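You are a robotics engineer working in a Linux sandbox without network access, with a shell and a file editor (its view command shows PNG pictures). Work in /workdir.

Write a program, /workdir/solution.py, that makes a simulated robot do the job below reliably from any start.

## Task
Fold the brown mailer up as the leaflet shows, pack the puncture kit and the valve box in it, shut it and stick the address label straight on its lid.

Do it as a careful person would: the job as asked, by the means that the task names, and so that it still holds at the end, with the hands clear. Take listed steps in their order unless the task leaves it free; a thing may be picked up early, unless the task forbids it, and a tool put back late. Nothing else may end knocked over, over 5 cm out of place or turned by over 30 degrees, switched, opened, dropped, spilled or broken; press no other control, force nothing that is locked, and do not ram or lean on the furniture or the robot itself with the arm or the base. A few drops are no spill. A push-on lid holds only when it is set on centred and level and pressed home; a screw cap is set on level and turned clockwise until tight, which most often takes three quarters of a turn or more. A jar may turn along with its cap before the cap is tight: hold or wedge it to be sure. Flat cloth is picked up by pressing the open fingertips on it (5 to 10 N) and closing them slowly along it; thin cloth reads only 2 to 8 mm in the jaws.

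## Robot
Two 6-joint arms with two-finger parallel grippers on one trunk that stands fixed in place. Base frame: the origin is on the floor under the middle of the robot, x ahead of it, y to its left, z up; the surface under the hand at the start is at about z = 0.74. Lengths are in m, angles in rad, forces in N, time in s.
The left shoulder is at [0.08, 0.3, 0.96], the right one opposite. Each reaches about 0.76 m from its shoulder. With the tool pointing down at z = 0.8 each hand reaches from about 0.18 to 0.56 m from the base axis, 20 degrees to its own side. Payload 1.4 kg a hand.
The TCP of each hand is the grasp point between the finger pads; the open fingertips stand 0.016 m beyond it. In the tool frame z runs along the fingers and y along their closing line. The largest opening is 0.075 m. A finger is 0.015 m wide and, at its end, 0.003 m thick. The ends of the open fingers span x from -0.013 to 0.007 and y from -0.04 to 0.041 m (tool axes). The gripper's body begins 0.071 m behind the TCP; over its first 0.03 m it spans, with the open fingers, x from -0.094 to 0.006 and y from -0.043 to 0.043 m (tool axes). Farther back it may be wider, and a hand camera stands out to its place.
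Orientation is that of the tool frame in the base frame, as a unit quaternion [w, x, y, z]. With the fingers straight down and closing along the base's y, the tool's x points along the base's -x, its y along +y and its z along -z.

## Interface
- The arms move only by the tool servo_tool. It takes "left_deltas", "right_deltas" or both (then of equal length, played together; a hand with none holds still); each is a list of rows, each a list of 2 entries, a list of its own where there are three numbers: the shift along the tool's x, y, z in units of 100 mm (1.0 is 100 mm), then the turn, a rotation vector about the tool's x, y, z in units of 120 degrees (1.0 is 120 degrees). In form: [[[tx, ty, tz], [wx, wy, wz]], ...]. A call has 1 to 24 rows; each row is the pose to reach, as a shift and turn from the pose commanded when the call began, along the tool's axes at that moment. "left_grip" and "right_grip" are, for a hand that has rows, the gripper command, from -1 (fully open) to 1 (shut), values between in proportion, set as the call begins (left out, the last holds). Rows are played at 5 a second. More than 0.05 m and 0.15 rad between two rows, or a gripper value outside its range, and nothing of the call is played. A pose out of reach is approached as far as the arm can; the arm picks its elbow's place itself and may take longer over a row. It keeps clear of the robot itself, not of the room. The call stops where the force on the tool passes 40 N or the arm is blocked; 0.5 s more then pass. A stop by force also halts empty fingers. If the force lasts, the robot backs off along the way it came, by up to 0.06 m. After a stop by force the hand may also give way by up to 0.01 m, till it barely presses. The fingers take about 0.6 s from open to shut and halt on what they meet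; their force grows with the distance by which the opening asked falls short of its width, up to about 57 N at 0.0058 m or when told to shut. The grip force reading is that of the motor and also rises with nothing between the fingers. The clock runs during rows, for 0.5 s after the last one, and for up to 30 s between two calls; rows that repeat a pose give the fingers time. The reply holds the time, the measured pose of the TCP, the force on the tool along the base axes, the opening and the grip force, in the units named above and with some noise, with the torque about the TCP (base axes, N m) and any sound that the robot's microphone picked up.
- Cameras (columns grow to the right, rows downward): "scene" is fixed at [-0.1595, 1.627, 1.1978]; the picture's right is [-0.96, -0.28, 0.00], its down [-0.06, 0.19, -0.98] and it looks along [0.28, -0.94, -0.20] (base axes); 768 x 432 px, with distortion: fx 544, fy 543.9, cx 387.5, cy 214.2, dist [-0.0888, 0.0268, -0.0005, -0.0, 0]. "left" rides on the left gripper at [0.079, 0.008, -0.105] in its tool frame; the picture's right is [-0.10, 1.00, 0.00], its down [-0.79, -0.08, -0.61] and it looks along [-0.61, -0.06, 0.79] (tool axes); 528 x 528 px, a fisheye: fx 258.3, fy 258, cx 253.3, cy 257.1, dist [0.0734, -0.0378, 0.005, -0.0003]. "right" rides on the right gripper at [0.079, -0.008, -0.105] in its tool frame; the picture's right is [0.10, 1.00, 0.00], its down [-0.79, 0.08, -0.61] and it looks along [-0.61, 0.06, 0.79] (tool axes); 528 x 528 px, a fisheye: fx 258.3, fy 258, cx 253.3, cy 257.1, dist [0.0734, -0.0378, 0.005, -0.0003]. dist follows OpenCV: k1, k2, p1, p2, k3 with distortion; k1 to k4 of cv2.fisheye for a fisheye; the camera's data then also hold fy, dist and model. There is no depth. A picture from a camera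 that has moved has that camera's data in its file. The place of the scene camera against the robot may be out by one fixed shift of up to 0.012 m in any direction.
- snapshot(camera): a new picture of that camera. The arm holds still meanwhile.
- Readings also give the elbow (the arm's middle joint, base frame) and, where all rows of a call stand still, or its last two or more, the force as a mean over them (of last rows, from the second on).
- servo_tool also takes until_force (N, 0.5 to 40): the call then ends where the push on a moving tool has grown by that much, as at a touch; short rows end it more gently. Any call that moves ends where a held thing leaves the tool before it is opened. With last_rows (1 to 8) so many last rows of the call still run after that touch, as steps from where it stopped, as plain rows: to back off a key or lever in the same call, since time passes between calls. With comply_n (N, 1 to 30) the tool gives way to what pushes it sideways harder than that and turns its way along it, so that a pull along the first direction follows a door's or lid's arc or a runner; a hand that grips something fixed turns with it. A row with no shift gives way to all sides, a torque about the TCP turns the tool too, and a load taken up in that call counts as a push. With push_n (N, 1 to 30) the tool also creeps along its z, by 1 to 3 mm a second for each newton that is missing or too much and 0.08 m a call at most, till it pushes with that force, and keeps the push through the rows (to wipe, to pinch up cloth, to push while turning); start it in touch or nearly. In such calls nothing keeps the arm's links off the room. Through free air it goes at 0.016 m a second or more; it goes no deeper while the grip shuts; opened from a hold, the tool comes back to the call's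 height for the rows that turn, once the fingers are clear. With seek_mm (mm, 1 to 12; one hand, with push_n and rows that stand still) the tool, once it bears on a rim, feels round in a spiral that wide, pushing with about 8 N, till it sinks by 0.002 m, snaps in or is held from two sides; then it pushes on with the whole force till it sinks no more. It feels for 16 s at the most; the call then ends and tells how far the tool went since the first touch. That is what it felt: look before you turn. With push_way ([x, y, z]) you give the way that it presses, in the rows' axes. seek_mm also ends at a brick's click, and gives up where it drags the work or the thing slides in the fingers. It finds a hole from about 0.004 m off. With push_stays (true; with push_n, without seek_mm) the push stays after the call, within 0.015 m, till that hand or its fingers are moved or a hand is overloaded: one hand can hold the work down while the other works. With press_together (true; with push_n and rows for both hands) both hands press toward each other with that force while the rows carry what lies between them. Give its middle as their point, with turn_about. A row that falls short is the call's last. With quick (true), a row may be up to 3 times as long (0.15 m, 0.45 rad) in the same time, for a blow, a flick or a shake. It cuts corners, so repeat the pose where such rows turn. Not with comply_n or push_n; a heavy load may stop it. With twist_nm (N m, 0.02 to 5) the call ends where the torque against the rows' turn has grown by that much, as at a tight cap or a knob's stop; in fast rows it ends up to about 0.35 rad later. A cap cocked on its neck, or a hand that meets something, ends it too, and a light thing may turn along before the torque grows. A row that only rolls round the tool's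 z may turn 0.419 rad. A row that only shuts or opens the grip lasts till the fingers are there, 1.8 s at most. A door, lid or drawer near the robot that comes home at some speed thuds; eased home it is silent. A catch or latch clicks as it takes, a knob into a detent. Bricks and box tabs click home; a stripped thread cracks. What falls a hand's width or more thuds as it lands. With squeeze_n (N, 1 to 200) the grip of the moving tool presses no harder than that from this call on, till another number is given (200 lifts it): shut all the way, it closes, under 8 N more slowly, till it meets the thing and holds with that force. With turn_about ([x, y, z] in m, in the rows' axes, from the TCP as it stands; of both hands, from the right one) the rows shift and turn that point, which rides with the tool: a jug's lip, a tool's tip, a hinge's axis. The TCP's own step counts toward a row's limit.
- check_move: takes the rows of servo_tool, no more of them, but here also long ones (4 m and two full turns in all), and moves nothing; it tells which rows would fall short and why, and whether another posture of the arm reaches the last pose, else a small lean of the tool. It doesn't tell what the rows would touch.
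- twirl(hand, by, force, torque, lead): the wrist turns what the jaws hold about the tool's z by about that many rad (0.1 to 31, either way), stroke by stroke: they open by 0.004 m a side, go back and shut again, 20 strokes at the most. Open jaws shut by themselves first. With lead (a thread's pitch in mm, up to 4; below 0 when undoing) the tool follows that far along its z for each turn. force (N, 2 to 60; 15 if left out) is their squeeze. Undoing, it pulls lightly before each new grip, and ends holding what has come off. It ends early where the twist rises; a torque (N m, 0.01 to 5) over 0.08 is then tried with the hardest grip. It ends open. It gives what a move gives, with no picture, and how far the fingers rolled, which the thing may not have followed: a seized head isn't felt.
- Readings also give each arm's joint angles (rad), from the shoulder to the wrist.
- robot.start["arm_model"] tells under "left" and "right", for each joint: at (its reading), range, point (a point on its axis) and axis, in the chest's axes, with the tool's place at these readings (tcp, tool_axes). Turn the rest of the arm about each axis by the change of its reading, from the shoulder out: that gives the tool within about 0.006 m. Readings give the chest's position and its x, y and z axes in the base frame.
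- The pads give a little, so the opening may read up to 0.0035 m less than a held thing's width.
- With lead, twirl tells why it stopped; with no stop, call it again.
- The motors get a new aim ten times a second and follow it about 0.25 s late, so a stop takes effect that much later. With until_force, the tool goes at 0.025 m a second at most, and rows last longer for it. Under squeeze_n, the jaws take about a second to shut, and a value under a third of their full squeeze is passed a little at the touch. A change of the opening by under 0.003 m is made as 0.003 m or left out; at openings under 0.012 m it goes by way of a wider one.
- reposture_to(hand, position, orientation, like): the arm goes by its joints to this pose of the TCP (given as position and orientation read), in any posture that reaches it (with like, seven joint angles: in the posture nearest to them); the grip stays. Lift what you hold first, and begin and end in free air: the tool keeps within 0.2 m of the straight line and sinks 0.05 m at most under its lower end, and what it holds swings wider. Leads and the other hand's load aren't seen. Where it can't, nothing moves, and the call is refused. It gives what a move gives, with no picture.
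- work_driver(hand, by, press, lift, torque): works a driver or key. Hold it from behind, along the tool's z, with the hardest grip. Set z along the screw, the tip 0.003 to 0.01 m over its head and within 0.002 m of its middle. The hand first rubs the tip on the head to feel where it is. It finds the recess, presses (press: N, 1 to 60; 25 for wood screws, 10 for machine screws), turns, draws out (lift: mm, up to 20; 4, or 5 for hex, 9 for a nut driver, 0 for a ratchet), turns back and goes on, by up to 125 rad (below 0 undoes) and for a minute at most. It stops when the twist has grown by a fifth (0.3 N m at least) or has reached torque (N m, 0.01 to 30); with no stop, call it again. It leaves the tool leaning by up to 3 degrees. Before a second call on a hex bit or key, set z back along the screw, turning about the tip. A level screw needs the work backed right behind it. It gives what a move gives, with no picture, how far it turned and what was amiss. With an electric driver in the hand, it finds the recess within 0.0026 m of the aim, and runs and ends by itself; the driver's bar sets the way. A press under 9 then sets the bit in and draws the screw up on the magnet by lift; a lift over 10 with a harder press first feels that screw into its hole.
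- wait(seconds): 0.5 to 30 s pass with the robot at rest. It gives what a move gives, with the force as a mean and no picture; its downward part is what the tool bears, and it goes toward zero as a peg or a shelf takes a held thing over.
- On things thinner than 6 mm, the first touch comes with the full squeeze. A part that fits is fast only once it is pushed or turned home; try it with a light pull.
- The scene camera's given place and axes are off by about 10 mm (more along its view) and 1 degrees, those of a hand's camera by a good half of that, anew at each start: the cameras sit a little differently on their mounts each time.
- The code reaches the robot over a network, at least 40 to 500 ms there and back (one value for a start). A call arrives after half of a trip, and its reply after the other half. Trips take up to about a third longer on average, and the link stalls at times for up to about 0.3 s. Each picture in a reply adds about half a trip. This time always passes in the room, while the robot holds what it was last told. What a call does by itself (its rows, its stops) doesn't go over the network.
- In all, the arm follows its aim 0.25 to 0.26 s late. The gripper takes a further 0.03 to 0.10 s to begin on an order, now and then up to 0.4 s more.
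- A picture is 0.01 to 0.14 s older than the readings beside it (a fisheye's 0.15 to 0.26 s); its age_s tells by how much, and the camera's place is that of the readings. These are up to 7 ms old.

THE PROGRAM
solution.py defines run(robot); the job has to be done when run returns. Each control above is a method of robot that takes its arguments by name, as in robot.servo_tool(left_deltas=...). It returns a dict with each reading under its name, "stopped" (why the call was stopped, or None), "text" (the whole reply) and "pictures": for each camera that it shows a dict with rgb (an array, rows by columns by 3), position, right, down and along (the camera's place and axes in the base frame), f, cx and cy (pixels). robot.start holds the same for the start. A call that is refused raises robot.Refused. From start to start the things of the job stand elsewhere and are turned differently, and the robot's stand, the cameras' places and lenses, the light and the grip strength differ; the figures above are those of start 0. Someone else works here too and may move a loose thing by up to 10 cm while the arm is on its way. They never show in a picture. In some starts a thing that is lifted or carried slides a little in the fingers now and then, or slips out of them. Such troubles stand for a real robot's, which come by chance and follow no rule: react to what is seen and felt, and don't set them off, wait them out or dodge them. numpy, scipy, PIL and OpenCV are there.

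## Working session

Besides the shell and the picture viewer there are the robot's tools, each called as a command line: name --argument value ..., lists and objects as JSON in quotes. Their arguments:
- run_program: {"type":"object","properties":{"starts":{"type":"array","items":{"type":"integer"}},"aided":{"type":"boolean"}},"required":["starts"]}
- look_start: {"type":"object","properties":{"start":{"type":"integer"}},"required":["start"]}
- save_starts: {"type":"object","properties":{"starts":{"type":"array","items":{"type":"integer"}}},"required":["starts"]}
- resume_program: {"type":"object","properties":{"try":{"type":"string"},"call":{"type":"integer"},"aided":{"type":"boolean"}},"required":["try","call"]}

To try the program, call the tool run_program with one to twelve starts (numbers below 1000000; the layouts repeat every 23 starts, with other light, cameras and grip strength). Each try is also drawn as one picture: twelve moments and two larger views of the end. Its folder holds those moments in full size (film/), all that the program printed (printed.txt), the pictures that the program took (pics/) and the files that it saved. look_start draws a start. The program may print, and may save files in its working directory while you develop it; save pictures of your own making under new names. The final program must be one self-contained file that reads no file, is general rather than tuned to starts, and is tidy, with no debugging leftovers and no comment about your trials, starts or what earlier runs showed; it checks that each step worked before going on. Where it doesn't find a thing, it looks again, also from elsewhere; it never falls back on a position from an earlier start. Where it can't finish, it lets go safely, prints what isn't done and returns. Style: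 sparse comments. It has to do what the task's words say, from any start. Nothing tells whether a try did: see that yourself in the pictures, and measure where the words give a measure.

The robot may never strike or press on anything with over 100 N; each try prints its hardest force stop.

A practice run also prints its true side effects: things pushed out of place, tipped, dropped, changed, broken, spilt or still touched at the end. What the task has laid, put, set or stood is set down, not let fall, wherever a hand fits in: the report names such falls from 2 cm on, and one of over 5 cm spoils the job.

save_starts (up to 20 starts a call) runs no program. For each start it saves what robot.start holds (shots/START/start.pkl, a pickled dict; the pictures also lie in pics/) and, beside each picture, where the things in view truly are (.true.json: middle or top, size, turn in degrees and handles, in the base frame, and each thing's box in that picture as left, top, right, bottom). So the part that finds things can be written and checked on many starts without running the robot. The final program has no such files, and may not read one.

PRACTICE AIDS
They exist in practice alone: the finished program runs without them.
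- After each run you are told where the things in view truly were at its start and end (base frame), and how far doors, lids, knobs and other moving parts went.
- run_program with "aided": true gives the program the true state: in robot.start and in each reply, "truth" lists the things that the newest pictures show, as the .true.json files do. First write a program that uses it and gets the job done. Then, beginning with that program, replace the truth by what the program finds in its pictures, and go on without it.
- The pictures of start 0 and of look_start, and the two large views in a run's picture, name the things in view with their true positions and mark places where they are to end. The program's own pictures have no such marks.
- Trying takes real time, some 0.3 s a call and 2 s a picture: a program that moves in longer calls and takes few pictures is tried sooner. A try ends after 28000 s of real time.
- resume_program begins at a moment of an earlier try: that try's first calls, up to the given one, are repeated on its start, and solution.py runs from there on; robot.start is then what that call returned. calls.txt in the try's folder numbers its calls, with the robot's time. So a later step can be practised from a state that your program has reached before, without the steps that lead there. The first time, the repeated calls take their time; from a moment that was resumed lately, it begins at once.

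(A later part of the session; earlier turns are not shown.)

```bash
cd /workdir/dev && cat p4_plan.py; cat lg.sh; cat /workdir/tmp/ed.py; cat pics.py; cat vw.py; cat off.py
```

```text
# ---------------------------------------------------------------- choosing how to do a step

# A fingertip pose in the mailer's frame, with the jaws' gap and the force to exert.
Key = namedtuple("Key", "tip R gap push")
Plan = namedtuple("Plan", "score step arm way seat")
TILTS = np.array([tool(*a) for a in product(range(0, 360, 30), (-20, 0, 20, 40), (-45, -30, -15, 0, 15, 30, 45))])
TURNS = np.arccos(np.clip((np.einsum("aij,bij->ab", TILTS, TILTS) - 1) / 2, -1, 1))
ENOUGH = 0.02


def stacked(keys):
    return Key(*map(np.array, zip(*keys)))


def pick(keys, index):
    return Key(*(a[index] for a in keys))


def placed(key, pose):
    """The key's fingertip pose in the room, for a mailer at pose (x, y, yaw)."""
    turn = rz(pose[..., 2])
    return apply(turn, key.tip) + pose[..., :3] * vec(1, 1, 0) + TABLE * UP, turn @ key.R


def stylus(point, R, push=(0, 0, 0)):
    """The shut fingers with their lowest corner at point (mm)."""
    corner = -6 * np.tanh(20 * R[..., 2:, 0]) * R[..., 0]
    return Key((np.asarray(point) - corner) * MM, R, 0.0, wrench(push))


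def bent(state, **angles):
    state = state.copy()
    for name, angle in angles.items():
        state[2 + INDEX[name]] = rad(angle)
    return state


def local_shape(state):
    return Shape(np.r_[0, 0, 0, state[3:]])


def from_card(centres, states, without=(), skip=0):
    """Room between balls in the mailer's frame and the card in any of the states; skip leaves the fingertips out."""
    keep = np.flatnonzero((np.arange(centres.shape[-2]) >= FINGERS) | (np.arange(centres.shape[-2]) % (FINGERS // 2) >= skip))
    points = centres[..., keep, :] + TABLE * UP
    near = np.min([card_distance(local_shape(state), points, without) for state in states], 0)
    return (np.minimum(near, points[..., 2] - TABLE) - RADII[keep]).min(-1)


def ease_at(room, arm, keys, pose):
    """The room that an arm has at the keys, and the balls that it fills; those of its links as they are commanded."""
    q = inverse(arm.side, *placed(keys, pose))
    told = q + joint_loads(arm.side, q, keys.push @ rz(-pose[..., 2])) * (1 / STIFFNESS + FLEX)
    centres, as_told = balls(arm.side, q, keys.gap), balls(arm.side, told, keys.gap)
    ease = np.minimum.reduce([0.1 * leeway(q), 0.1 * leeway(told) + 0.01, room.free(centres),
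                              (SHELF.distance(as_told) - SHELF_MARGIN - RADII).min(-1)])
    return ease, np.where(LINK[:, None], as_told, centres)


def links_from_card(centres, state, pose):
    return (card_distance(Shape(np.r_[pose[:3], state[3:]]), centres[..., LINK, :]) - RADII[LINK]).min(-1)


class Step:
    """One piece of work: the ways to go about it, the keys of each, and how the other hand may hold the mailer."""
    hold, angle, after = None, None, {}
    # The room that it wants, and poses of the mailer (x, y, yaw in degrees) near which it tends to have it.
    need, spots = 0.016, [(0.42, 0.04, -90)]

    def offer(self, ways, keys, states, merit, choices=60):
        """Keep the ways for which the mailer itself leaves most room; each key goes with a state of the mailer."""
        best = np.argsort(-merit)[:min(choices, (merit > 0).sum() + 1)]
        self.ways, self.keys, self.states, self.merit = [ways[k] for k in best], pick(keys, best), states, merit[best]

    def ease(self, room, arm, keys, pose):
        ease, centres = ease_at(room, arm, keys, pose)
        links = [links_from_card(centres[:, k], state, pose) for k, state in enumerate(self.states)]
        return np.minimum(ease, np.transpose(links)), centres

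    def candidates(self, room, arm, pose):
        ease, centres = self.ease(room, arm, self.keys, pose)
        return [(min(e, ENOUGH, m) + 0.1 * (min(e, 0.05) + m), arm, *rest)
                for e, m, *rest in zip(ease.min(1), self.merit, self.ways, centres)]

    def best(self, room, pose, least=-1):
        """The plan with most room; below least, its score is only an upper bound."""
        found = [way for arm in room.body.arms for way in self.candidates(room, arm, pose)]
        best, seats = Plan(-1, self, None, None, None), {}
        for score, arm, way, worker in sorted([(room.swayed(f[0]), *f[1:]) for f in found], key=lambda f: -f[0])[:10]:
            seat = None
            if self.hold and score > max(best.score, least):
                if arm not in seats:
                    seats[arm] = self.hold.seats(room, room.other(arm), pose, self.states[::2])
                some, ease, centres = seats[arm]
                ease = room.swayed(np.min([ease] + [apart(centres, pose) for pose in worker], 0))
                seat = self.hold.ways[some[ease.argmax()]]
                score = min(score, min(ease.max(), ENOUGH) + 0.2 * ease.max())
            if score > best.score:
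                best = Plan(score, self, arm, way, seat)
        return best

    def perform(self, job, arm, way, seat):
        holder = job.room.other(arm)
        job.park(arm if self.hold else holder)
        if self.hold:
            self.hold.take(job, holder, seat)
        self.do(job, arm, way, seat)
        job.eyes.expect(10, **self.after)
        if self.hold:
            job.park(arm)
            self.hold.release(job, holder, seat)


class Either:
    """Steps that do the same; whichever has most room is taken."""

    def __init__(self, *steps):
        self.steps, self.need, self.spots = steps, steps[0].need, steps[0].spots

    def best(self, room, pose, least=-1):
        return max((step.best(room, pose, least) for step in self.steps), key=lambda plan: plan.score)


class Hold(Step):
    """Ways for a hand to keep the mailer in place; the last key of each is the one that is held."""

    def seats(self, room, arm, pose, states):
        ease, centres = ease_at(room, arm, self.keys, pose)
        ease = np.minimum(ease.min(1), self.merit)
        some = np.argsort(-ease)[:250]
        links = [links_from_card(centres[some, -1], state, pose) for state in states]
        return some, np.min([ease[some]] + links, 0), centres[some, -1]


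# ---------------------------------------------------------------- where to put the mailer

GRID = np.stack(np.meshgrid(np.arange(0.27, 0.64, 0.015), np.arange(-0.245, 0.36, 0.015), rad(np.arange(-180, 180, 7.5)),
                            indexing="ij"), -1)


def wrap(angle):
    return (angle + np.pi) % (2 * np.pi) - np.pi


def between(a, b, count):
    step = b - a
    step[2] = wrap(step[2])
    return a + np.linspace(0, 1, count)[:, None] * step


def travel(a, b):
    return norm((b - a)[..., :2]) + 0.15 * np.abs(wrap((b - a)[..., 2]))


def lack_of_room(steps, room, pose, enough=np.inf):
    """By how much the tightest of the steps falls short; the reckoning ends once that passes enough."""
    lack = -np.inf
    for step in steps:
        if lack < enough:
            lack = max(lack, step.need - step.best(room, pose, step.need - enough).score)
    return lack


class Floor:
    """The poses to which the mailer, folded as it is, can be slid without meeting anything."""

    def __init__(self, room, state):
        self.room, self.start = room, state[:3]
        shape, outside = local_shape(state), np.ones((400, 400), np.uint8)
        for R, t, outline in zip(shape.R, shape.t, OUTLINES):
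            cv2.fillConvexPoly(outside, np.int32(np.round((outline @ R[:2, :2].T + t[:2]) / (2 * MM) + 200)), 0)
        self.field = cv2.distanceTransform(outside, cv2.DIST_L2, 5) * 2 * MM
        self.feet = vec(*product((-0.083, 0.083), (-0.062, 0.062), [0]), shape.at("back", 0, 116) * vec(1, 1, 0))
        self.things = np.vstack([block.outline() for block in room.blocks.values()] + [vec(0.1, 0, 0)])
        self.poses = np.vstack([GRID.reshape(-1, 3), self.start])
        clear = np.concatenate([self.clearance(part) for part in np.array_split(self.poses, 20)])
        index = np.arange(len(self.poses) - 1).reshape(GRID.shape[:3])
        near = np.flatnonzero(travel(self.start, self.poses) < 0.03)
        pairs = [(index[1:], index[:-1]), (index[:, 1:], index[:, :-1]), (index, np.roll(index, 1, 2)),
                 (near, np.full_like(near, len(self.poses) - 1))]
        a, b = (np.concatenate([pair[k].ravel() for pair in pairs]) for k in (0, 1))
        tight = np.minimum(clear[a], clear[b])
        a, b, tight = (v[tight > min(0.012, clear[-1] - 2 * MM)] for v in (a, b, tight))
        cost = (travel(self.poses[a], self.poses[b]) + 1e-6) * (1 + 200 * np.maximum(0.025 - tight, 0))
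        self.cost, self.before = dijkstra(coo_matrix((cost, (a, b)), (len(clear),) * 2), False, len(clear) - 1, True)
        self.cost[:-1][clear[:-1] < 0.014] = np.inf

    def distance(self, poses, points):
        """From the card, with the mailer at each pose, to the nearest of the points."""
        local = (points - poses[..., None, :]) @ rz(poses[..., 2])
        cells = np.clip(np.round(local[..., :2] / (2 * MM) + 200).astype(int), 0, 399)
        return self.field[cells[..., 1], cells[..., 0]].min(-1)

    def clearance(self, poses):
        feet = self.feet @ rz(-poses[..., 2]) + poses[..., None, :]
        return np.minimum(self.distance(poses, self.things), self.room.on_table(feet).min(-1) + 0.01)

    def way_to(self, goal):
        """Poses along a way to the goal, in as few straight slides as may be."""
        stops = [np.where(np.isfinite(self.cost), travel(goal, self.poses), np.inf).argmin()]
        while self.before[stops[-1]] >= 0:
            stops.append(self.before[stops[-1]])
        stops, way = self.poses[stops], [self.start]
        while len(stops) > 1:
            for k, stop in enumerate(stops[:-1]):
                leg = between(way[-1], stop, int(travel(way[-1], stop) / 0.008) + 2)
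                if self.clearance(leg).min() > min(self.clearance(stops[k:]).min(), 0.025) - 3 * MM:
                    break
            way, stops = way + list(leg[1:]), stops[:k + 1]
        return np.array(way)

    def place_for(self, steps):
        """A pose at which the steps have room, or the roomiest found; poses near one that fails are tried late."""
        spots = np.array(steps[0].spots) * (1, 1, rad(1))
        doubt = 0.3 * self.cost + travel(self.poses[:, None], spots).min(1)
        best = lack_of_room(steps, self.room, self.start), self.start
        for tries in range(150):
            k = doubt.argmin()
            if best[0] <= max(tries - 25, 0) * 0.08 * MM or not np.isfinite(doubt[k]):
                break
            lack = lack_of_room(steps, self.room, self.poses[k], best[0])
            log("    try", self.poses[k] * (1e3, 1e3, deg(1)), "lack %.1f" % (lack * 1e3))  # DEV
            if lack < max(best[0] - MM, 1e-9):
                best = lack, self.poses[k]
            doubt += (0.02 + 5 * min(lack, 0.02)) * np.exp(-(travel(self.poses, self.poses[k]) / 0.05) ** 2)
        return best[1]
#!/bin/bash
# lg.sh [from-pattern] [max lines]
d=$(ls -d /workdir/runs/* | sort | tail -1); [ -n "$3" ] && d=$(ls -d /workdir/runs/$3*)
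awk -v p="${1:-.}" '$0 ~ p {f=1} f' $d/log.txt | grep -v "^ *route\| snap [a-z]* $" | cut -c1-190 | sed 's/  */ /g' | head -${2:-80}
import os; os.chdir('/workdir/dev')
def sub(f,a,b,new):
    s=open(f).read(); assert s.count(a)==1,(f,a,s.count(a)); i=s.index(a); j=s.index(b,i) if b else len(s)
    open(f,'w').write(s[:i]+new+s[j:])
def rep(f,a,b,n=1):
    s=open(f).read(); assert s.count(a)==n,(f,a,s.count(a)); open(f,'w').write(s.replace(a,b))
# pics.py run[_startK] cams crop|- firstcall lastcall cols width
import sys,glob,cv2,numpy as np,os
a=sys.argv[1:]+[None]*7
r=a[0].split('_')
d=sorted(glob.glob('/workdir/runs/*'))[-1] if a[0]=='-' else glob.glob(f'/workdir/runs/{int(r[0]):03d}_'+(f'start{r[1]}' if len(r)>1 else '*'))[0]
num=lambda f:int(os.path.basename(f).split('_')[0])
fs=[f for f in sorted(glob.glob(d+'/pics/*.png'),key=num) if any(c in os.path.basename(f) for c in a[1].split(','))]
fs=fs[int(a[3] or 0):int(a[4]) if a[4] not in (None,'-') else None]; cols=int(a[5] or 5); W=int(a[6] or 310); ims=[]
for f in fs:
    im=cv2.imread(f)
    if 'scene' not in f: im=im[::-1,::-1]
    if a[2] not in (None,'-'): x0,y0,x1,y1=map(int,a[2].split(',')); im=im[y0:y1,x0:x1]
    im=cv2.resize(im,(W,W*im.shape[0]//im.shape[1]),interpolation=cv2.INTER_CUBIC if W>im.shape[1] else cv2.INTER_AREA); cv2.putText(im,os.path.basename(f)[:-4],(3,14),0,0.45,(0,255,255),1); ims.append(im)
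while len(ims)%cols: ims.append(ims[0]*0)
cv2.imwrite('/workdir/tmp/'+os.environ.get('O','a')+'.png',np.vstack([np.hstack(ims[i:i+cols]) for i in range(0,len(ims),cols)])); print(d,len(fs))
# recorded views
exec(open('/workdir/dev/off.py').read())
cv2=S.cv2
_J={}
def jobfor(d):
    if d not in _J:
        n=int(d.split('start')[-1].split('_')[0]); pics={}
        J=job(n%23,False)[0]; C=load(d+'/cal.pkl')[1]; J.room.table=C.room.table; J.room.blocks={k:b for k,b in C.room.blocks.items() if k in('feeder','leaflet')}; _J[d]=J
    return _J[d]
def rec(f):
    d=pickle.load(open(f,'rb')); J=jobfor(os.path.dirname(f)); arm=J.body.arms[d['side']<0]; w=d['view']; raw=cv2.imdecode(d['png'],1)
    v=S.View(dict(position=w['p'],right=w['R'][:,0],down=w['R'][:,1],along=w['R'][:,2],f=w['f'][0],fy=w['f'][1],cx=w['c'][0],cy=w['c'][1],dist=w['k'],rgb=raw),w.get('white',J.eyes.lens[arm].white))
    for k in ('q','way','gap','load'): setattr(v,k,w[k])
    v.arm=arm; arm.mount=d['mount']; v.clear&=np.unpackbits(d['clear']).reshape(528,528)
    v.paint(v.clear, v.p + (S.PALM - arm.mount[0]) @ arm.mount[1] @ v.R.T); J.room.set_off(v)
    v.d=d; v.J=J; v.n=int(f[-8:-4]); v.why=d['why']; v.file=f
    return v
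def views(run,start,why=None,first=0,last=9999):
    fs=[f for f in sorted(glob.glob(f'/workdir/runs/{run:03d}_start{start}/v_*.pkl')) if first<=int(f[-8:-4])<=last]
    return [rec(f) for f in fs if why is None or pickle.load(open(f,'rb'))['why'] in why]
def sync_near(v,after=True):
    fs=sorted(glob.glob(os.path.dirname(v.file)+'/s_*.pkl')); fs=[f for f in fs if (int(f[-8:-4])>=v.n)==after]
    return pickle.load(open(fs[0 if after else -1],'rb')) if fs else None
def draw(v,state=None,im=None,scale=1):
    im=np.clip(v.rgb[...,::-1],0,255).astype(np.uint8) if im is None else im
    im=cv2.resize(im,None,fx=scale,fy=scale,interpolation=cv2.INTER_CUBIC)
    if state is not None:
        e=S.Shape(state).edges(v)
        for p,b in zip(e.pixels,e.plain): cv2.circle(im,(int(round((p[0]+.5)*scale-.5)),int(round((p[1]+.5)*scale-.5))),1,(0,255,0) if b else (255,64,0),-1)
    im=np.ascontiguousarray(im[::-1,::-1]); cv2.putText(im,f'{v.n}{v.arm.name[0]} {v.why}',(3,16),0,0.55,(0,255,255),2); return im
def votes(v):
    im=cv2.cvtColor(cv2.resize(np.uint8(127+120*v.votes),(528,528)),cv2.COLOR_GRAY2BGR); im[v.clear==0]=im[v.clear==0]//4+np.uint8(v.rgb[v.clear==0].clip(0,255)*[.7,.7,.7])[:,::-1]; im[v.clear==0,0]=120; return im
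def sheet(ims,cols=4,W=390,name='a'):
    ims=[cv2.resize(i,(W,W*i.shape[0]//i.shape[1]),interpolation=cv2.INTER_AREA) for i in ims]
    while len(ims)%cols: ims.append(ims[0]*0)
    cv2.imwrite(f'/workdir/tmp/{name}.png',np.vstack([np.hstack(ims[i:i+cols]) for i in range(0,len(ims),cols)]))
# offline helpers: load solution as module with a fake robot
import pickle,sys,os,json,glob,time,types
os.chdir('/workdir/tmp')
S=types.ModuleType('S'); sys.modules['S']=S
exec(compile(open('/workdir/solution.py').read(),'solution.py','exec'),S.__dict__)
np=S.np
S.log=print
def truth(n):
    T={}
    for f in glob.glob(f'/workdir/shots/{n}/**/*.true.json',recursive=True):
        d=json.load(open(f))
        for t in (d if isinstance(d,list) else d['things']): T[t['name']]=t
    return T
def job(n,true=True):
    r=types.SimpleNamespace(start=pickle.load(open(f'/workdir/shots/{n}/start.pkl','rb')))
    J=S.Job(r); T=truth(n)
    if true:
        t=T['address label']; T['label feeder']=dict(centre=np.array(t['centre'])+S.rz(np.radians(t['yaw']))@[0,0.026,0],yaw=t['yaw'])
        t=T['brown mailer']; J.eyes.moved(0.003,1,(t['centre'][0],t['centre'][1],np.radians(t['yaw'])))
        for name,key,size in (("feeder","label feeder",(0.125,0.125,0.08)),("kit","puncture kit",(0.095,0.05,0.016)),("valves","valve box",(0.085,0.045,0.016))):
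            if key in T: J.room.blocks[name]=S.Block(*T[key]['centre'][:2],np.radians(T[key]['yaw']),size)
    return J,T
def why(J,arm,keys,st):
    q=S.inverse(arm.side,*S.placed(keys,st)); c=S.balls(arm.side,q,keys.gap)
    out={'lee':round(float(S.leeway(q).min()),2)}
    for n,d in [('shelf',S.SHELF.distance(c)-0.012),('table',np.where(np.arange(c.shape[-2])>=S.FINGERS,c[...,2]-S.TABLE,1))]+[(n,b.distance(c)) for n,b in J.room.blocks.items()]:
        d=d-S.RADII; i=np.unravel_index(d.argmin(),d.shape); 
        if d.min()<0.03: out[n]=(round(d.min()*1e3),tuple(map(int,i)))
    return out
def ckpt(run,name):
    import io
    class U(pickle.Unpickler):
        def find_class(s,m,n): return getattr(S,n) if hasattr(S,n) and not m.startswith('numpy') else super().find_class(m,n)
    c,J,T,l=U(open(glob.glob(f'/workdir/runs/{run:03d}_*/{name}.pkl')[0],'rb')).load()
    S.J,S.B,S.E=J,J.body,J.eyes; S.TRUTH.update(T)
    return J
def load(f):
    class U(pickle.Unpickler):
        def find_class(s,m,n): return getattr(S,n) if hasattr(S,n) and not m.startswith('numpy') else super().find_class(m,n)
    return U(open(f,'rb')).load()
def wake(v):
    v.rgb=v.rgb.astype(np.float32)
    if not hasattr(v,'clear'): v.clear=np.ones((528,528),np.uint8); v.blot(v.arms[0],v.arms[1]+0.0005)
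    return v
def survey(n):
    views,J,T=load(glob.glob(f'/workdir/runs/*_start{n}/survey.pkl')[-1])
    S.J,S.B,S.E=J,J.body,J.eyes; S.TRUTH.clear(); S.TRUTH.update(T)
    return [wake(v) for v in views],J,T
```

```bash
cd /workdir/dev && ./lg.sh "PLAN Front" 110 064_start5
```

```text
PLAN Front front 24.4 left -150/-20/-45 -150/-20/-45 -150/-20/-45 -150/-20/-45 seat [48. 5. 5.] (-60, 20, -15)
140 l [ -26.6 -213.4 230.3] e [ 0.2 -1.4 0.3] F [-2. 2. 1.] g 0.0/37 
141 r [47.3 6.2 16. ] e [-1. 0.8 1.1] F [3. 2. 1.] g 0.0/39 
 fit 0.97 [83] off [-1.9 3. ] 0.4 {}
143 r [47.6 6.9 16. ] e [-0.7 1.5 1. ] F [2. 0. 1.] g 0.0/39 
144 r [44.7 4.1 7.2] e [-3.6 -1.3 2.2] F [ 1. 1. 28.] g 0.0/39 mailer=(353, 140, 741, -151, 0)
145 l [ -38.5 -114.7 20.9] e [ 1.2 -1. -0.7] F [0. 1. 2.] g 30.1/0 
 fit 0.97 [96] off [-1.7 3.5] -0.0 {}
147 l [ -39.7 -114.1 21.4] e [ 0. -0.3 -0.1] F [ 2. -0. 1.] g 30.1/0 
148 l [ -41.5 -114.3 13.8] e [-1.8 -0.5 0.2] F [ 2. -0. 3.] g 29.9/0 
149 l [ -39. -103.5 13.4] e [ 1.2 -0.7 -0.2] F [-0. -2. 1.] g 30.1/0 front=11
150 l [-39. -97.3 26.5] e [ 1.4 -2.8 -2.7] F [-1. -3. -4.] g 30.4/2 front=28
 bear 4.4
151 l [-39.5 -85.4 40.8] e [ 0.8 -1.7 -2.5] F [-1. -3. -4.] g 30.4/2 front=49
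 bear 5.7
152 l [-39.5 -69.9 49.8] e [ 0.8 0.3 -1.9] F [-0. -4. -4.] g 30.4/2 front=72
 bear 6.7
153 l [-40.2 -54.9 53. ] e [ 0.1 -0.2 -1.7] F [ 0. -4. -2.] g 30.4/2 front=92
 bear 6.9
154 l [-41.4 -37.6 50.3] e [-1.1 1.6 -1.7] F [ 2. -5. 1.] g 30.2/2 front=114
 bear 7.1
155 l [-39.3 -24.8 43.4] e [ 1. 1. -0.6] F [ 2. -4. 3.] g 30.1/0 front=133 outer_r=0 outer_l=0
 bear 5.2
156 l [-39.7 -20.2 39.2] e [ 0.6 -3.2 6. ] F [ 1. -9. 9.] g 29.9/0 front=141 front_ear_l=-13 front_ear_r=-13
 bear 3.9
157 l [-39.5 -19.3 38.1] e [ 0.8 -2.3 5. ] F [ 2. -8. 11.] g 29.9/0 w[ 1.2 -1. 0.2] front=144 front_ear_l=-20 front_ear_r=-20
 bear 6.9
159 l [-39.2 -70.2 49.5] e [ 1.1 0.1 -2.1] F [0. 1. 1.] g 30.1/0 front=85 front_ear_l=-9 front_ear_r=-9
160 l [ -39.9 -100.2 77.4] e [-1. -0.2 -0.8] F [-0. 2. -1.] g 30.1/0 
161 l [ -24. -210.4 229.2] e [ 0. 0.9 -0.8] F [-0. -0. -1.] g 30.1/0 
162 r [51. 17.1 29.1] e [ 1.1 -1.3 -3.2] F [-1. -1. -1.] g 0.0/39 mailer=(353, 140, 742, -151, 0)
163 r [54.8 90.8 83.8] e [ 50.3 -27.8 -50.6] F [-3. -1. -0.] g 0.0/39 w[25.7 19.5 82.3] 
164 r [ 5. 117.9 132.7] e [ 0.5 -0.7 -1.8] F [-2. -1. -0.] g 0.0/39 
166 l [-70.4 19.4 152.7] e [ 0.2 -0.4 1.4] F [ 2. -1. -1.] g 30.1/0 
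 SEEN 0.91 [ 351.4 142.6 -150.7] {'front': 85} off [-1.6 2.6] 0.3 {'front_ear_l': (-2, -9)} clicks 0
 box puncture kit 0
 box valve box 2.4887313919135066
MARK m7 168
PLAN Back back 20.1 right 120/-20/45 120/-20/45 120/-20/45 120/-20/45 seat [-129. -8. 4.] (120, 20, -45)
169 r [306.5 380.1 229.4] e [-0.9 -0.7 -0.6] F [-1. -0. 0.] g 0.0/39 
170 l [-129.4 -7.4 16. ] e [-0.3 0.4 1.6] F [ 3. -1. 1.] g 0.0/39 
 fit 0.87 [127] off [-2.3 2.8] 0.4 {'front_ear_r': (1, -9), 'front_ear_l': (-2, -9)}
172 l [-131.3 -6.8 17.1] e [-2.2 1. 2.7] F [-1. 0. 0.] g 0.0/40 
173 l [-127.5 -8.4 15.6] e [ 1.5 -0.6 1.1] F [-1. 1. 1.] g 0.0/39 
174 l [-125.8 -4.7 8.5] e [3.3 3.1 4. ] F [-1. -2. 16.] g 0.0/40 w[ 2.5 -2. 0.9] 
175 r [ 93.2 181. 32.1] e [-0.3 -0.3 1.1] F [ 1. -1. 2.] g 0.0/39 
 fit 0.72 [150] off [-3.3 2.2] 0.5 {'front_ear_l': (-3, -9)}
177 r [ 97.5 180.2 29.9] e [ 3.9 -1. -1.2] F [ 0. 0. -1.] g 0.0/39 
178 r [ 91.9 181.5 32.6] e [-1.7 0.3 1.6] F [ 1. -1. 0.] g 0.0/39 
179 r [ 88.4 166.5 34.6] e [-0.3 -0.6 1.5] F [-2. 2. -1.] g 0.0/40 back=34
180 r [ 84.4 131.9 73.6] e [ 1.7 -3.6 2.3] F [-1. 2. -0.] g 0.0/40 wing_r=1 lid=1 back=52
 bear 1.5
181 r [ 71.3 104.2 89.2] e [ 1.8 2.7 -2. ] F [ 1. 0. -2.] g 0.0/39 mailer=(353, 140, 742, -151, 1) lid=2 back=68
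 bear 0.6
182 r [50.8 71. 98.2] e [-0.4 0.5 0. ] F [2. 2. 1.] g 0.0/39 mailer=(353, 140, 742, -151, 0) lid=4 back=87
 bear 1.5
183 r [33.6 39.9 89.3] e [ 0.7 -0.6 0.9] F [2. 2. 1.] g 0.0/39 back=106
 bear 1.9
184 r [21.8 13.8 67.9] e [ 7. -6.2 0.3] F [3. 2. 3.] g 0.0/39 w[-0.7 -0.6 1.5] back=128
 bear 2.4
185 r [14.7 10.2 47.5] e [ 9.1 -15. 14.8] F [6. 1. 6.] g 0.0/39 w[-3.6 0.1 3.4] mailer=(353, 140, 741, -151, 0) back=139 lid=8 back_ear_l=-5 back_ear_r=-5
 bear 4.2
186 r [13.7 5.2 42.3] e [ 8.7 -15.9 24.5] F [ 6. 4. 14.] g 0.0/39 w[-5.1 0.1 4.2] back=144 lid=11 back_ear_l=-14 back_ear_r=-14
 bear 7.2
187 r [12.8 3.4 41.2] e [ 7.8 -17.7 23.4] F [ 4. 4. 13.] g 0.0/40 w[-5.6 0.7 4.5] back=147 lid=10 back_ear_l=-23 back_ear_r=-23
 bear 10.2
189 r [ 69. 100.7 90.3] e [-0.6 -0.8 -0.8] F [ 0. -1. -0.] g 0.0/39 mailer=(353, 140, 742, -151, 0) wing_r=0 back_ear_r=-35 back_ear_l=-35 lid=1 back=96 front=82
190 r [ 84.7 126.6 117.3] e [-1. -0. -0.5] F [-2. -1. -1.] g 0.0/39 
191 r [305. 380.6 231.1] e [-1.8 0.2 1.1] F [ 0. -1. -1.] g 0.0/39 
192 l [-140.3 -26.3 22.9] e [ 2. 0.4 -1.4] F [-0. -1. -0.] g 0.0/39 
193 l [-55.7 -27.8 168.8] e [-152. -124.6 -20.3] F [ 1. -2. -1.] g 0.0/39 w[ 22. -13.5 29.9] 
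194 l [ 94. 95. 187.5] e [-2.2 -1.8 -1.6] F [-0. -3. -1.] g 0.0/39 
196 r [304.7 381.4 232.2] e [-2.1 0.9 2.2] F [-0. -0. -1.] g 0.0/39 
 SEEN 0.83 [ 348.2 141. -150.6] {'front': 82, 'back': 97, 'front_ear_l': -6} off [-4.8 1. ] 0.4 {'front_ear_r': (0, -9), 'back_ear_r': (1, -35)} clicks 0
 box puncture kit 0
 box valve box 0
MARK m8 198
PLAN Ear front_ear_l 21.6 left 120/20/-45 120/20/-45 120/20/-30 120/20/-30 seat [16. 21. 5.] (-150, 20, -30)
199 l [ -28.8 -212.4 229.3] e [ 0.8 -0.7 -0.7] F [-2. 1. 0.] g 0.0/39 
200 r [116.7 14.6 199.3] e [101.1 -6.6 184.5] F [ 0. 0. -0.] g 0.0/39 w[-0.6 -2.9 -5. ] 
201 r [16. 20.3 13. ] e [ 0.4 -1. -1.7] F [-3. -3. -1.] g 0.0/39 
 fit 0.72 [66] off [-4.3 0.8] 0.4 {'front_ear_r': (0, -9), 'back_ear_r': (1, -35), 'back_ear_l': (-2, -35)}
203 r [16.6 21.2 12.3] e [ 1. -0. -2.5] F [-1. -1. 0.] g 0.0/39 
204 r [15.7 21.1 14.1] e [ 0. -0.2 -0.7] F [-2. -2. -2.] g 0.0/39 
205 r [11.4 20.3 10.2] e [-4.2 -1. 5.4] F [ 1. -1. 14.] g 0.0/40 mailer=(353, 140, 741, -151, 0)
206 l [-126.2 -93.4 21.6] e [-0.2 -0.7 0.7] F [ 3. -0. 1.] g 0.0/39 
 fit 0.91 [125] off [-5.1 3.1] 0.4 {'front_ear_r': (-1, -9), 'back_ear_r': (1, -35), 'front_ear_l': (-6, -9)}
208 l [-125.8 -93.3 21.4] e [ 0.1 -0.6 0.5] F [-1. 1. 0.] g 0.0/40 
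209 l [-121.7 -74.3 13. ] e [ 0.5 -0.9 0.1] F [-1. -1. 1.] g 0.0/40 front_ear_l=-3
210 l [-122.2 -57.6 15.8] e [ 0.4 -1. -0.4] F [ 4. -2. 0.] g 0.0/39 front_ear_l=16
 bear 1.1
211 l [-113.5 -43.6 17. ] e [ 2.3 -2.5 -3.8] F [-3. -0. -1.] g 0.0/39 front_ear_l=37
 bear 1.4
212 l [-103.6 -34.7 20.4] e [ 1.8 -3.6 -4.6] F [-2. 0. -2.] g 0.0/39 front_ear_l=60
 bear 1.7
213 l [-85.4 -26.3 24.8] e [ 6.6 -1.3 -2.9] F [-3. 1. -1.] g 0.0/39 front_ear_l=99
 bear 1.9
214 l [-75.9 -24.6 25. ] e [ 0.3 -1.5 -1.9] F [-2. 0. -1.] g 0.0/39 front_ear_l=115
 bear 1.1
215 l [-61.4 -26.9 23.7] e [ 0.3 -0.7 -1.3] F [-3. 1. -1.] g 0.0/39 front_ear_l=139 front=78
 bear 1.1
216 l [-45. -37.4 21.4] e [1.6 0.1 0.5] F [ 1. -1. 1.] g 0.0/39 front_ear_l=156 front=75
 bear 1.0
217 l [-45. -37.6 21.3] e [ 1.6 -0.1 0.5] F [ 1. -1. 1.] g 0.0/40 
 bear 0.9
219 l [-90.6 -25.5 26.9] e [ 1.4 -0.5 -0.7] F [ 3. -1. 1.] g 0.0/40 front_ear_l=91 front=74
220 l [-100.7 -46.7 58.1] e [ 0.8 -0.4 -2.1] F [-0. -0. -2.] g 0.0/39 
221 l [ -28. -209.2 230.1] e [0.8 0.6 0.1] F [-2. 0. 0.] g 0.0/40 
222 r [31.1 17.5 30.1] e [-0.9 0.9 0.9] F [-2. -2. -0.] g 0.0/39 
223 r [ 65. -29.3 219.4] e [ 1.7 -0.1 0. ] F [-3. -4. 0.] g 0.0/39 
```

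```bash
cd /workdir/dev && cat p3_room.py
```

```text
# ---------------------------------------------------------------- keeping clear

# Balls (x, y, z, radius) in mm from the fingertip, in the tool's axes.
FINGER_BALLS = vec((0, 2, -4, 4), (0, 3, -15, 6), (-10, 3, -22, 6), (-2, 6, -32, 8), (-20, 5, -36, 7), (-4, 10, -50, 10),
                   (-22, 9, -52, 9), (-40, 6, -50, 8), (-6, 13, -72, 13), (-30, 13, -72, 13), (-55, 10, -70, 11),
                   (-72, 8, -72, 9), (-87, 6, -76, 7))
BODY_BALLS = vec(*[(x, y, -102, 16) for x in (-79, -56, -32, -9) for y in (-28, 0, 28)],
                 (0, 0, -141, 11), (30, 0, -139, 13), (60, 0, -137, 14), (91, 0, -135, 22),
                 (-44, 0, -135, 29), (-44, 0, -160, 29), (-44, 0, -185, 29))
RADII = np.r_[FINGER_BALLS[:, 3], FINGER_BALLS[:, 3], BODY_BALLS[:, 3], 31, 31, 30, 40, [38] * 5, 50, 30, 20] * MM
FINGERS = 2 * len(FINGER_BALLS)
LINK = np.arange(len(RADII)) >= FINGERS + len(BODY_BALLS) - 4
# The robot keeps its own links farther apart than it does its hands.
KEEP_OFF = np.r_[0.009 * LINK[:-3], 0.02, 0.025, 0.03]
WIDE = 0.075


def hand_balls(tip, R, gap):
    finger = FINGER_BALLS[:, :3] * MM
    local = np.vstack([finger, finger * vec(1, -1, 1), BODY_BALLS[:, :3] * MM])
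    local = local + np.multiply.outer(gap, np.outer(np.repeat([0.5, -0.5, 0], [len(finger)] * 2 + [len(BODY_BALLS)]), (0, 1, 0)))
    return tip[..., None, :] + local @ np.swapaxes(R, -1, -2)


def balls(side, q, gap):
    """Centres of the balls that cover a hand and its forearm."""
    points, axes, R = chain(side, q)
    shoulder, elbow, knuckle, wrist = (points[..., k, None, :] for k in (1, 2, 3, 4))
    motor = wrist + side * axes[..., 4, None, :] * vec([0.04], [0.068]) + 0.1 * (knuckle - wrist)
    bow = np.cross(axes[..., 2, None, :], elbow - knuckle) * vec(0, 0.03, 0.06, 0.06, 0.06, 0.04, 0)[:, None]
    return np.concatenate([hand_balls(points[..., 5, :] + R @ HAND, R, gap), motor, (wrist + knuckle) / 2,
                           knuckle + (elbow - knuckle) * np.linspace(0, 1, 7)[:, None] + bow,
                           elbow + (shoulder - elbow) * vec([0.25], [0.5])], -2)


class Block:
    """An upright box."""

    def __init__(self, x, y, yaw, size, floor=TABLE):
        self.centre, self.yaw, self.half = vec(x, y, floor + size[2] / 2), yaw, vec(*size) / 2

    def distance(self, points):
        return norm(np.maximum(np.abs((points - self.centre) @ rz(self.yaw)) - self.half, 0))

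    @property
    def pose(self):
        return np.r_[self.centre[:2], self.yaw]

    def silhouette(self, eye):
        """Points on the outline as seen from eye, in the block's axes, and the way that each edge runs."""
        facing = (eye - self.centre) @ rz(self.yaw) * vec([1], [-1]) > self.half
        points, ways = [], []
        for k, a, b in product(range(3), (0, 1), (0, 1)):
            i, j = (k + 1) % 3, (k + 2) % 3
            if facing[a, i] != facing[b, j]:
                for t in np.linspace(-0.85, 0.85, int(self.half[k] / (2 * MM))):
                    points.append(np.roll((t, 1 - 2 * a, 1 - 2 * b), k) * self.half)
                    ways.append(np.eye(3)[k])
        return np.array(points), np.array(ways)

    def trace(self, view, image, least, reaches=(26, 16, 10, 6, 4, 3), height_sd=1.5 * MM):
        """Move the block so that its outline lies where the image falls off. Gives the share of it that matches."""
        start = np.r_[self.centre, self.yaw]
        x, info = start.copy(), np.diag(vec(0.03, 0.03, height_sd, 0.5) ** -2)
        for reach in reaches:
            local, ways = self.silhouette(view.p)

            def pixels(x, ahead=0):
                return view.project(x[:3] + (local + ahead * ways) @ rz(-x[3]))

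            normal = unit((pixels(x, MM) - pixels(x)) @ rz(1.571)[:2, :2])
            normal *= np.sign(((pixels(x) - view.project(x[:3])) * normal).sum(1))[:, None]
            steps = np.arange(-reach - 2, reach + 2.1, 0.5)
            line = view.sample(image, pixels(x)[:, None] + normal[:, None] * steps[None, :, None])
            score = (line[:, 1:-5] - line[:, 5:-1]) / 2 + (line[:, :-6] - line[:, 6:]) / 2
            offset, height = peak(score * np.exp(-0.5 * (steps[3:-3] / (1.5 * reach)) ** 2), steps[3:-3])
            target = pixels(x) + normal * offset[:, None]
            seen = view.inside(pixels(x))
            for _ in range(3):
                error = ((pixels(x) - target) * normal).sum(1)
                J = np.transpose([((pixels(x + d) - target) * normal).sum(1) - error for d in np.eye(4) * 1e-5]) / 1e-5
                weight = seen * (height > least) / (1 + (4 * error / reach) ** 2) / (reach / 2) ** 2
                x -= np.linalg.solve(info + J.T @ (J * weight[:, None]), info @ (x - start) + J.T @ (weight * error))
            self.centre, self.yaw = x[:3].copy(), x[3]
        return np.sum(seen & (height > least) & (np.abs(error) < 1 + 1.2 * MM * norm(J[:, :3]))) / max(seen.sum(), 0.7 * len(seen))

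    def outline(self, inset=0):
        corners = vec((1, 1, 0), (-1, 1, 0), (-1, -1, 0), (1, -1, 0)) * (self.half - inset)
        edges = [np.linspace(a, b, int(norm(b - a) / 0.015) + 2) for a, b in zip(corners, np.roll(corners, 1, 0))]
        return self.centre + np.vstack(edges) @ rz(-self.yaw)

    def frame(self):
        return np.vstack([self.outline() + level * self.half * UP for level in (-1, 0, 1)])


SHELF = Block(0, 0, 0, (0.3, 0.84, 0.063), 0.83)
SHELF_MARGIN = 0.022


def card_distance(shape, points, without=()):
    best = np.full(points.shape[:-1], np.inf)
    for k, name in enumerate(NAMES):
        if name not in without:
            local = (points - shape.t[k]) @ shape.R[k]
            best = np.minimum(best, np.hypot(np.maximum(beyond_outline(k, local[..., :2]), 0), local[..., 2]))
    return best - CARD / 2 * MM


def apart(a, b):
    """Least room between two arms' balls; b may hold several poses."""
    pad = RADII + KEEP_OFF
    b = b.reshape(-1, 3)
    squares = (a * a).sum(-1)[..., None] + (b * b).sum(-1) - 2 * a @ b.T
    return (np.sqrt(np.maximum(squares, 0)) - pad[:, None] - np.resize(pad, len(b))).min((-1, -2))


class Room:
    """What the arms must stay clear of, and ways round it."""
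    # By how much chance may sway the choice among plans, so that one that has failed isn't made again.
    whim, chance = 0, np.random.default_rng(0)

    def __init__(self, body, eyes):
        self.body, self.eyes = body, eyes
        self.blocks = {}
        self.table = Block(0.5, 0, 0, (0.7, 1, 0))

    def without(self, *names):
        room = copy(self)
        room.blocks = {name: block for name, block in self.blocks.items() if name not in names}
        return room

    def swayed(self, scores):
        return scores - self.whim * self.chance.random(np.shape(scores))

    def on_table(self, points):
        """How far the points are inside the table's edge."""
        return (self.table.half - np.abs((points - self.table.centre) @ rz(self.table.yaw)))[..., :2].min(-1)

    def set_off(self, view, hide=True):
        """Mark where the view has bare table behind the mailer, and what other things may hide."""
        view.backdrop = np.zeros_like(view.clear)
        cv2.fillPoly(view.backdrop, [np.int32(view.project(self.table.outline(0.015)))], 1)
        for name, block in [("shelf", SHELF), *self.blocks.items()]:
            view.paint(view.clear if hide and name in ("shelf", "feeder") else view.backdrop, block.frame())
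        return view

    def other(self, arm):
        return self.body.arms[arm.side > 0]

    def standing(self, arm):
        return balls(arm.side, np.array([inverse(arm.side, *pose) for pose in (arm.aim, arm.command)]), arm.gap)

    def free(self, centres):
        """Room between the balls and everything but the mailer, the other arm and, for fingers, the table."""
        room = SHELF.distance(centres) - SHELF_MARGIN
        room[..., FINGERS:] = np.minimum(room, centres[..., 2] - TABLE)[..., FINGERS:]
        room[..., 0] = np.minimum(room[..., 0], self.on_table(centres[..., 0, :]) + 0.02 + 10 * np.maximum(centres[..., 0, 2] - TABLE - 8 * MM, 0))
        for block in self.blocks.values():
            room = np.minimum(room, block.distance(centres))
        return (room - RADII).min(-1)

    def clearance(self, arm, q, gap):
        centres, shapes = balls(arm.side, q, gap), self.eyes.shapes
        near = np.min([centres[..., 2] - TABLE] + [card_distance(shape, centres) for shape in shapes], 0) - RADII
        room = [near.min(-1), self.free(centres), apart(centres, self.standing(self.other(arm)))]
        if arm.cargo is not None:
            tip, R = forward(arm.side, q)
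            points = tip[..., None, :] + arm.cargo @ np.swapaxes(R, -1, -2)
            room += [card_distance(shapes[0], points).min(-1)] + [block.distance(points).min(-1) for block in self.blocks.values()]
        return np.min(room, 0)

    def home(self, arm):
        return vec(0.27, 0.34 * arm.side, 0.97), DOWN

    def route(self, arm, goal, gap, margin=0.018, detours=0):
        """Joint angles along a short way to the goal that keeps clear; it may be tight only near its ends."""
        side, poses = arm.side, [arm.aim, goal, self.home(arm)]
        for (tip, R), length in product(poses[:2], (0.03, 0.07, 0.13, 0.22)):
            back = unit((foot(side) - tip) * vec(1, 1, 0))
            for way in (UP, -R[:, 2], unit(UP + back), unit(UP - self.eyes.shape.R[0][:, 1]), unit(vec(0, side, 0.4))):
                poses.append((tip + length * way, R))
            poses.append((tip + length * UP + 0.3 * length * back, tool(deg(np.arctan2(-back[1], -back[0])), 25)))
        nodes = np.array([inverse(side, *pose) for pose in poses])
        if detours:
            more = nodes[self.chance.integers(2, size=400)] + self.chance.normal(size=(400, 6)) * self.chance.uniform(0.05, 0.45, (400, 1))
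            nodes = np.vstack([nodes, more[self.clearance(arm, more, gap) > margin][:detours]])
        nodes = np.vstack([nodes[:2], nodes[2:][leeway(nodes[2:]) > 0.03]])
        ends = balls(side, nodes[:2], gap)
        tight = self.clearance(arm, nodes[:2], gap) - 1.5 * MM
        marks = balls(side, nodes, gap)[:, [0, FINGERS - 1, FINGERS + 15, -12]]
        lengths = norm(marks[:, None] - marks[None]).max(-1) + 0.02 * norm(nodes[:, None] - nodes[None])

        def steps(i, j):
            return nodes[i] + np.linspace(0, 1, int(lengths[i, j] / 0.008) + 2)[1:, None] * (nodes[j] - nodes[i])

        def lack(i, j):
            q = steps(i, j)
            gone = norm(balls(side, q, gap)[:, None, :FINGERS] - ends[None, :, :FINGERS]).max(-1)
            needed = np.minimum(margin, (tight + 0.12 * gone).min(1))
            return max(0, (needed - self.clearance(arm, q, gap)).max())

        queue, reached = [(0, 0, False, [0])], set()
        while True:
            _, cost, checked, way = heappop(queue)
            if way[-1] in reached:
                continue
            if not checked and len(way) > 1:
                cost += 100 * lack(*way[-2:])
                heappush(queue, (cost + lengths[way[-1], 1], cost, True, way))
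                continue
            if way[-1] == 1:
                log("   route", way, "cost %.2f" % cost, "tight", tight * 1e3, "DETOUR" * bool(detours))  # DEV
                legs = list(zip(way, way[1:]))
                if not detours and max(lack(*leg) for leg in legs) > 0.008:
                    return self.route(arm, goal, gap, margin, 40)
                return np.vstack([steps(*leg) for leg in legs])
            reached.add(way[-1])
            for j in set(range(len(nodes))) - reached:
                onward = cost + lengths[way[-1], j] + 0.02
                heappush(queue, (onward + lengths[j, 1], onward, False, way + [j]))

    def go(self, arm, tip, R, gap=None, speed=0.14):
        """Take the hand to a pose through free air, opening it to gap once it is clear of things."""
        def roomy(q):
            return np.minimum(self.clearance(arm, q, arm.gap), self.clearance(arm, q, gap)) > 0.014

        if gap is not None and abs(gap - arm.gap) > 4 * MM and not roomy(inverse(arm.side, *arm.aim)):
            way = self.route(arm, self.home(arm), arm.gap)
            self.body.play({arm: list(zip(*forward(arm.side, way[:roomy(way).argmax() + 1])))}, speed)
        way = self.route(arm, (tip, R), arm.gap if gap is None else gap)
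        self.body.play({arm: list(zip(*forward(arm.side, way)))}, speed, None if gap is None else {arm: 1 - 2 * gap / WIDE})
```

```bash
cd /workdir/dev && ./lg.sh "PLAN Roll" 42 062_start5; echo ------; ./lg.sh "PLAN Roll" 45 059_start13 | tail -38
```

```text
PLAN Roll inner_r 15.5 right [1, 5, 30] seat [(-25, -88), 1, -45]
416 r [310.9 40.4 204.8] e [-136.6 44.5 -25.2] F [-2. 1. -0.] g 0.0/39 w[12.1 13.3 70.4] 
417 r [446.7 -4.5 229.8] e [-0.8 -0.4 -0.2] F [ 0. 1. -0.] g 0.0/39 
418 l [-44.8 -79.1 103.2] e [-19.8 8.4 40.6] F [1. 1. 2.] g 36.0/0 w[-23.2 0.7 46.4] 
419 l [-23.8 -87.7 61.8] e [ 1.2 -0.3 -0.8] F [-0. -1. 1.] g 36.0/0 
 fit 0.94 [96] off [-2. 3.3] 0.6 {'inner_l': (3, 0), 'wing_l': (-3, 0)}
421 l [-24.7 -87.5 61.9] e [ 0.3 -0.1 -0.8] F [-1. -1. -1.] g 36.0/0 
422 l [-24.2 -72. 26.5] e [ 0.8 -0.5 0.6] F [-1. -1. 1.] g 36.0/0 
423 l [-24. -69.4 26.8] e [1. 2.1 0.8] F [-0. -0. 0.] g 2.5/22 
424 l [-24. -60.4 29. ] e [1. 1.6 1.2] F [ 1. -2. 4.] g 2.5/22 front=88
425 r [217.4 8.2 16.1] e [-0.5 -2. -0.3] F [-0. 0. 2.] g 0.0/39 front=89
 fit 0.99 [119] off [-1. 3.] -0.4 {'back': (87, 85)}
427 r [217.7 10.3 17.6] e [-0.1 0.1 1.2] F [-0. 1. 0.] g 0.0/39 
428 r [210.6 11.2 6.6] e [-1.2 1. 1.3] F [ 1. -0. 3.] g 0.0/39 
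429 l [-26.1 -60.4 62.5] e [-1.1 1.4 0.6] F [ 1. 1. -2.] g 2.5/22 mailer=(401, 86, 758, -108, 15) front=74 back=80
430 r [191.9 11.7 4.1] e [ 3.1 1.5 -1.3] F [ 3. -2. 4.] g 0.0/39 mailer=(402, 87, 759, -108, 15) top_r=-1
431 l [-25. -62. 30.] e [-0. -0.1 2.1] F [-2. 0. 13.] g 2.5/22 mailer=(401, 88, 742, -108, 0) inner_r=2 front=89 top_r=2 outer_r=4
432 r [191.9 11.6 12.7] e [-1.7 1.4 1.9] F [-0. 0. 0.] g 0.0/39 inner_r=3 top_r=3 outer_r=7
433 r [181.6 12.9 42.8] e [0.1 2.7 1.4] F [ 3. 0. -1.] g 0.0/40 mailer=(402, 88, 742, -107, 0) inner_r=10 top_r=11 outer_r=16
434 r [157.6 15.2 74.3] e [-4.5 5. 6.3] F [ 2. -1. -3.] g 9.9/0 w[ 1.1 1.3 -0.4] mailer=(402, 89, 742, -107, 0) inner_r=8 top_r=9 outer_r=41
435 r [141.2 13.4 86.3] e [-3.7 3.2 4.8] F [ 2. -0. -2.] g 29.9/0 w[ 0.8 1.1 -0.5] mailer=(402, 89, 742, -107, 1) inner_r=7 front=90 top_r=8 outer_r=58
436 r [120.5 13.3 91. ] e [-2.8 3.1 4.7] F [ 3. -0. 2.] g 49.7/0 w[ 0.8 1.1 -0.6] mailer=(402, 89, 742, -107, 0) front=89 outer_r=74 front_ear_r=88
437 r [91.8 9.8 84.1] e [-2. -0.4 2.6] F [ 3. -1. 1.] g 65.5/0 inner_r=9 top_r=11 outer_r=90 back_ear_r=90 front_ear_r=90
438 r [72.4 10.8 73.6] e [-3.8 0.6 2.2] F [ 3. -0. 2.] g 68.8/0 mailer=(402, 89, 741, -107, 0) top_r=34 inner_r=14 back_ear_r=91
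439 r [63.2 11. 64.2] e [-5.2 0.8 1.7] F [ 2. -0. 2.] g 65.9/1 w[0.2 1.4 0.5] top_r=59 back_ear_r=94
440 r [61.6 10.8 46.5] e [-2. 0.6 0.2] F [ 1. -1. 3.] g 58.0/0 top_r=77 inner_r=31 outer_r=88 back_ear_r=93 front_ear_r=89 back=82
441 r [71.7 10.9 26.7] e [ 4.4 0.7 -1.6] F [ 2. -1. 1.] g 47.0/1 mailer=(402, 88, 741, -107, 0) inner_r=75 top_r=76 back_ear_r=89
442 r [76. 10.9 20.5] e [ 5. 0.7 -1.3] F [-1. 1. 1.] g 35.3/1 outer_r=89 inner_r=90 front_ear_r=90 back=83
443 r [76.2 11. 18.6] e [1.6 0.8 0.1] F [2. 0. 1.] g 26.5/1 mailer=(401, 88, 742, -108, 0) inner_r=94
444 r [69.8 11.3 18.3] e [-5.2 1.1 4.3] F [ 2. -1. 2.] g 26.3/0 w[0.2 1.5 0.3] inner_r=85 outer_r=88 top_r=74 front_ear_r=89
445 r [76.7 11.3 17.3] e [1.7 1.1 3.3] F [3. 0. 3.] g 8.8/25 mailer=(402, 88, 741, -108, 0) inner_r=110 outer_r=90 top_r=70 back_ear_r=90 front_ear_r=90
446 r [77.2 12.2 17.9] e [0.2 2. 0.9] F [-4. -0. -1.] g 8.8/25 
447 r [77.3 12.2 17.9] e [0.3 2. 0.9] F [-2. -0. -2.] g 8.6/36 inner_r=111 top_r=69
448 r [77.3 12.1 18. ] e [-1.7 1.9 1. ] F [-4. 1. -1.] g 8.6/36 mailer=(401, 88, 742, -108, 0)
449 r [77.4 12.4 17.8] e [-1.6 2.2 0.8] F [-1. -1. -1.] g 8.6/37 mailer=(401, 88, 741, -108, 0)
450 r [77. 12.4 18.1] e [-2. 2.2 1.1] F [-1. 0. -1.] g 27.7/0 mailer=(401, 88, 742, -108, 0) outer_r=89 inner_r=101 top_r=66 back_ear_r=89
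451 r [77.8 11. 77.1] e [-1.2 0.8 0.1] F [ 1. 1. -1.] g 27.5/0 mailer=(402, 88, 742, -108, 0) inner_r=66 top_r=43 back_ear_r=87 outer_r=52 front_ear_r=87 lid=0
452 r [446.4 3.4 229.8] e [-0.2 1.1 -0.2] F [-1. 0. 0.] g 27.5/0 mailer=(402, 87, 742, -108, 0)
453 l [-25.1 -64.1 28.1] e [-0.1 -2.3 0.2] F [ 1. -1. 1.] g 2.5/22 
454 l [-26.6 -62.3 26.9] e [-1.6 -0.4 -1. ] F [-0. 1. 1.] g 39.6/0 mailer=(401, 87, 741, -108, 0) front=80
455 l [-27. -60.9 74. ] e [-2. 1.6 1.1] F [ 0. -0. -1.] g 39.6/0 
456 l [-25.8 -37.2 164.6] e [-34. -58.2 -74.7] F [-0. -2. -1.] g 39.6/0 w[-12. -15.1 -68.1] 
------
```

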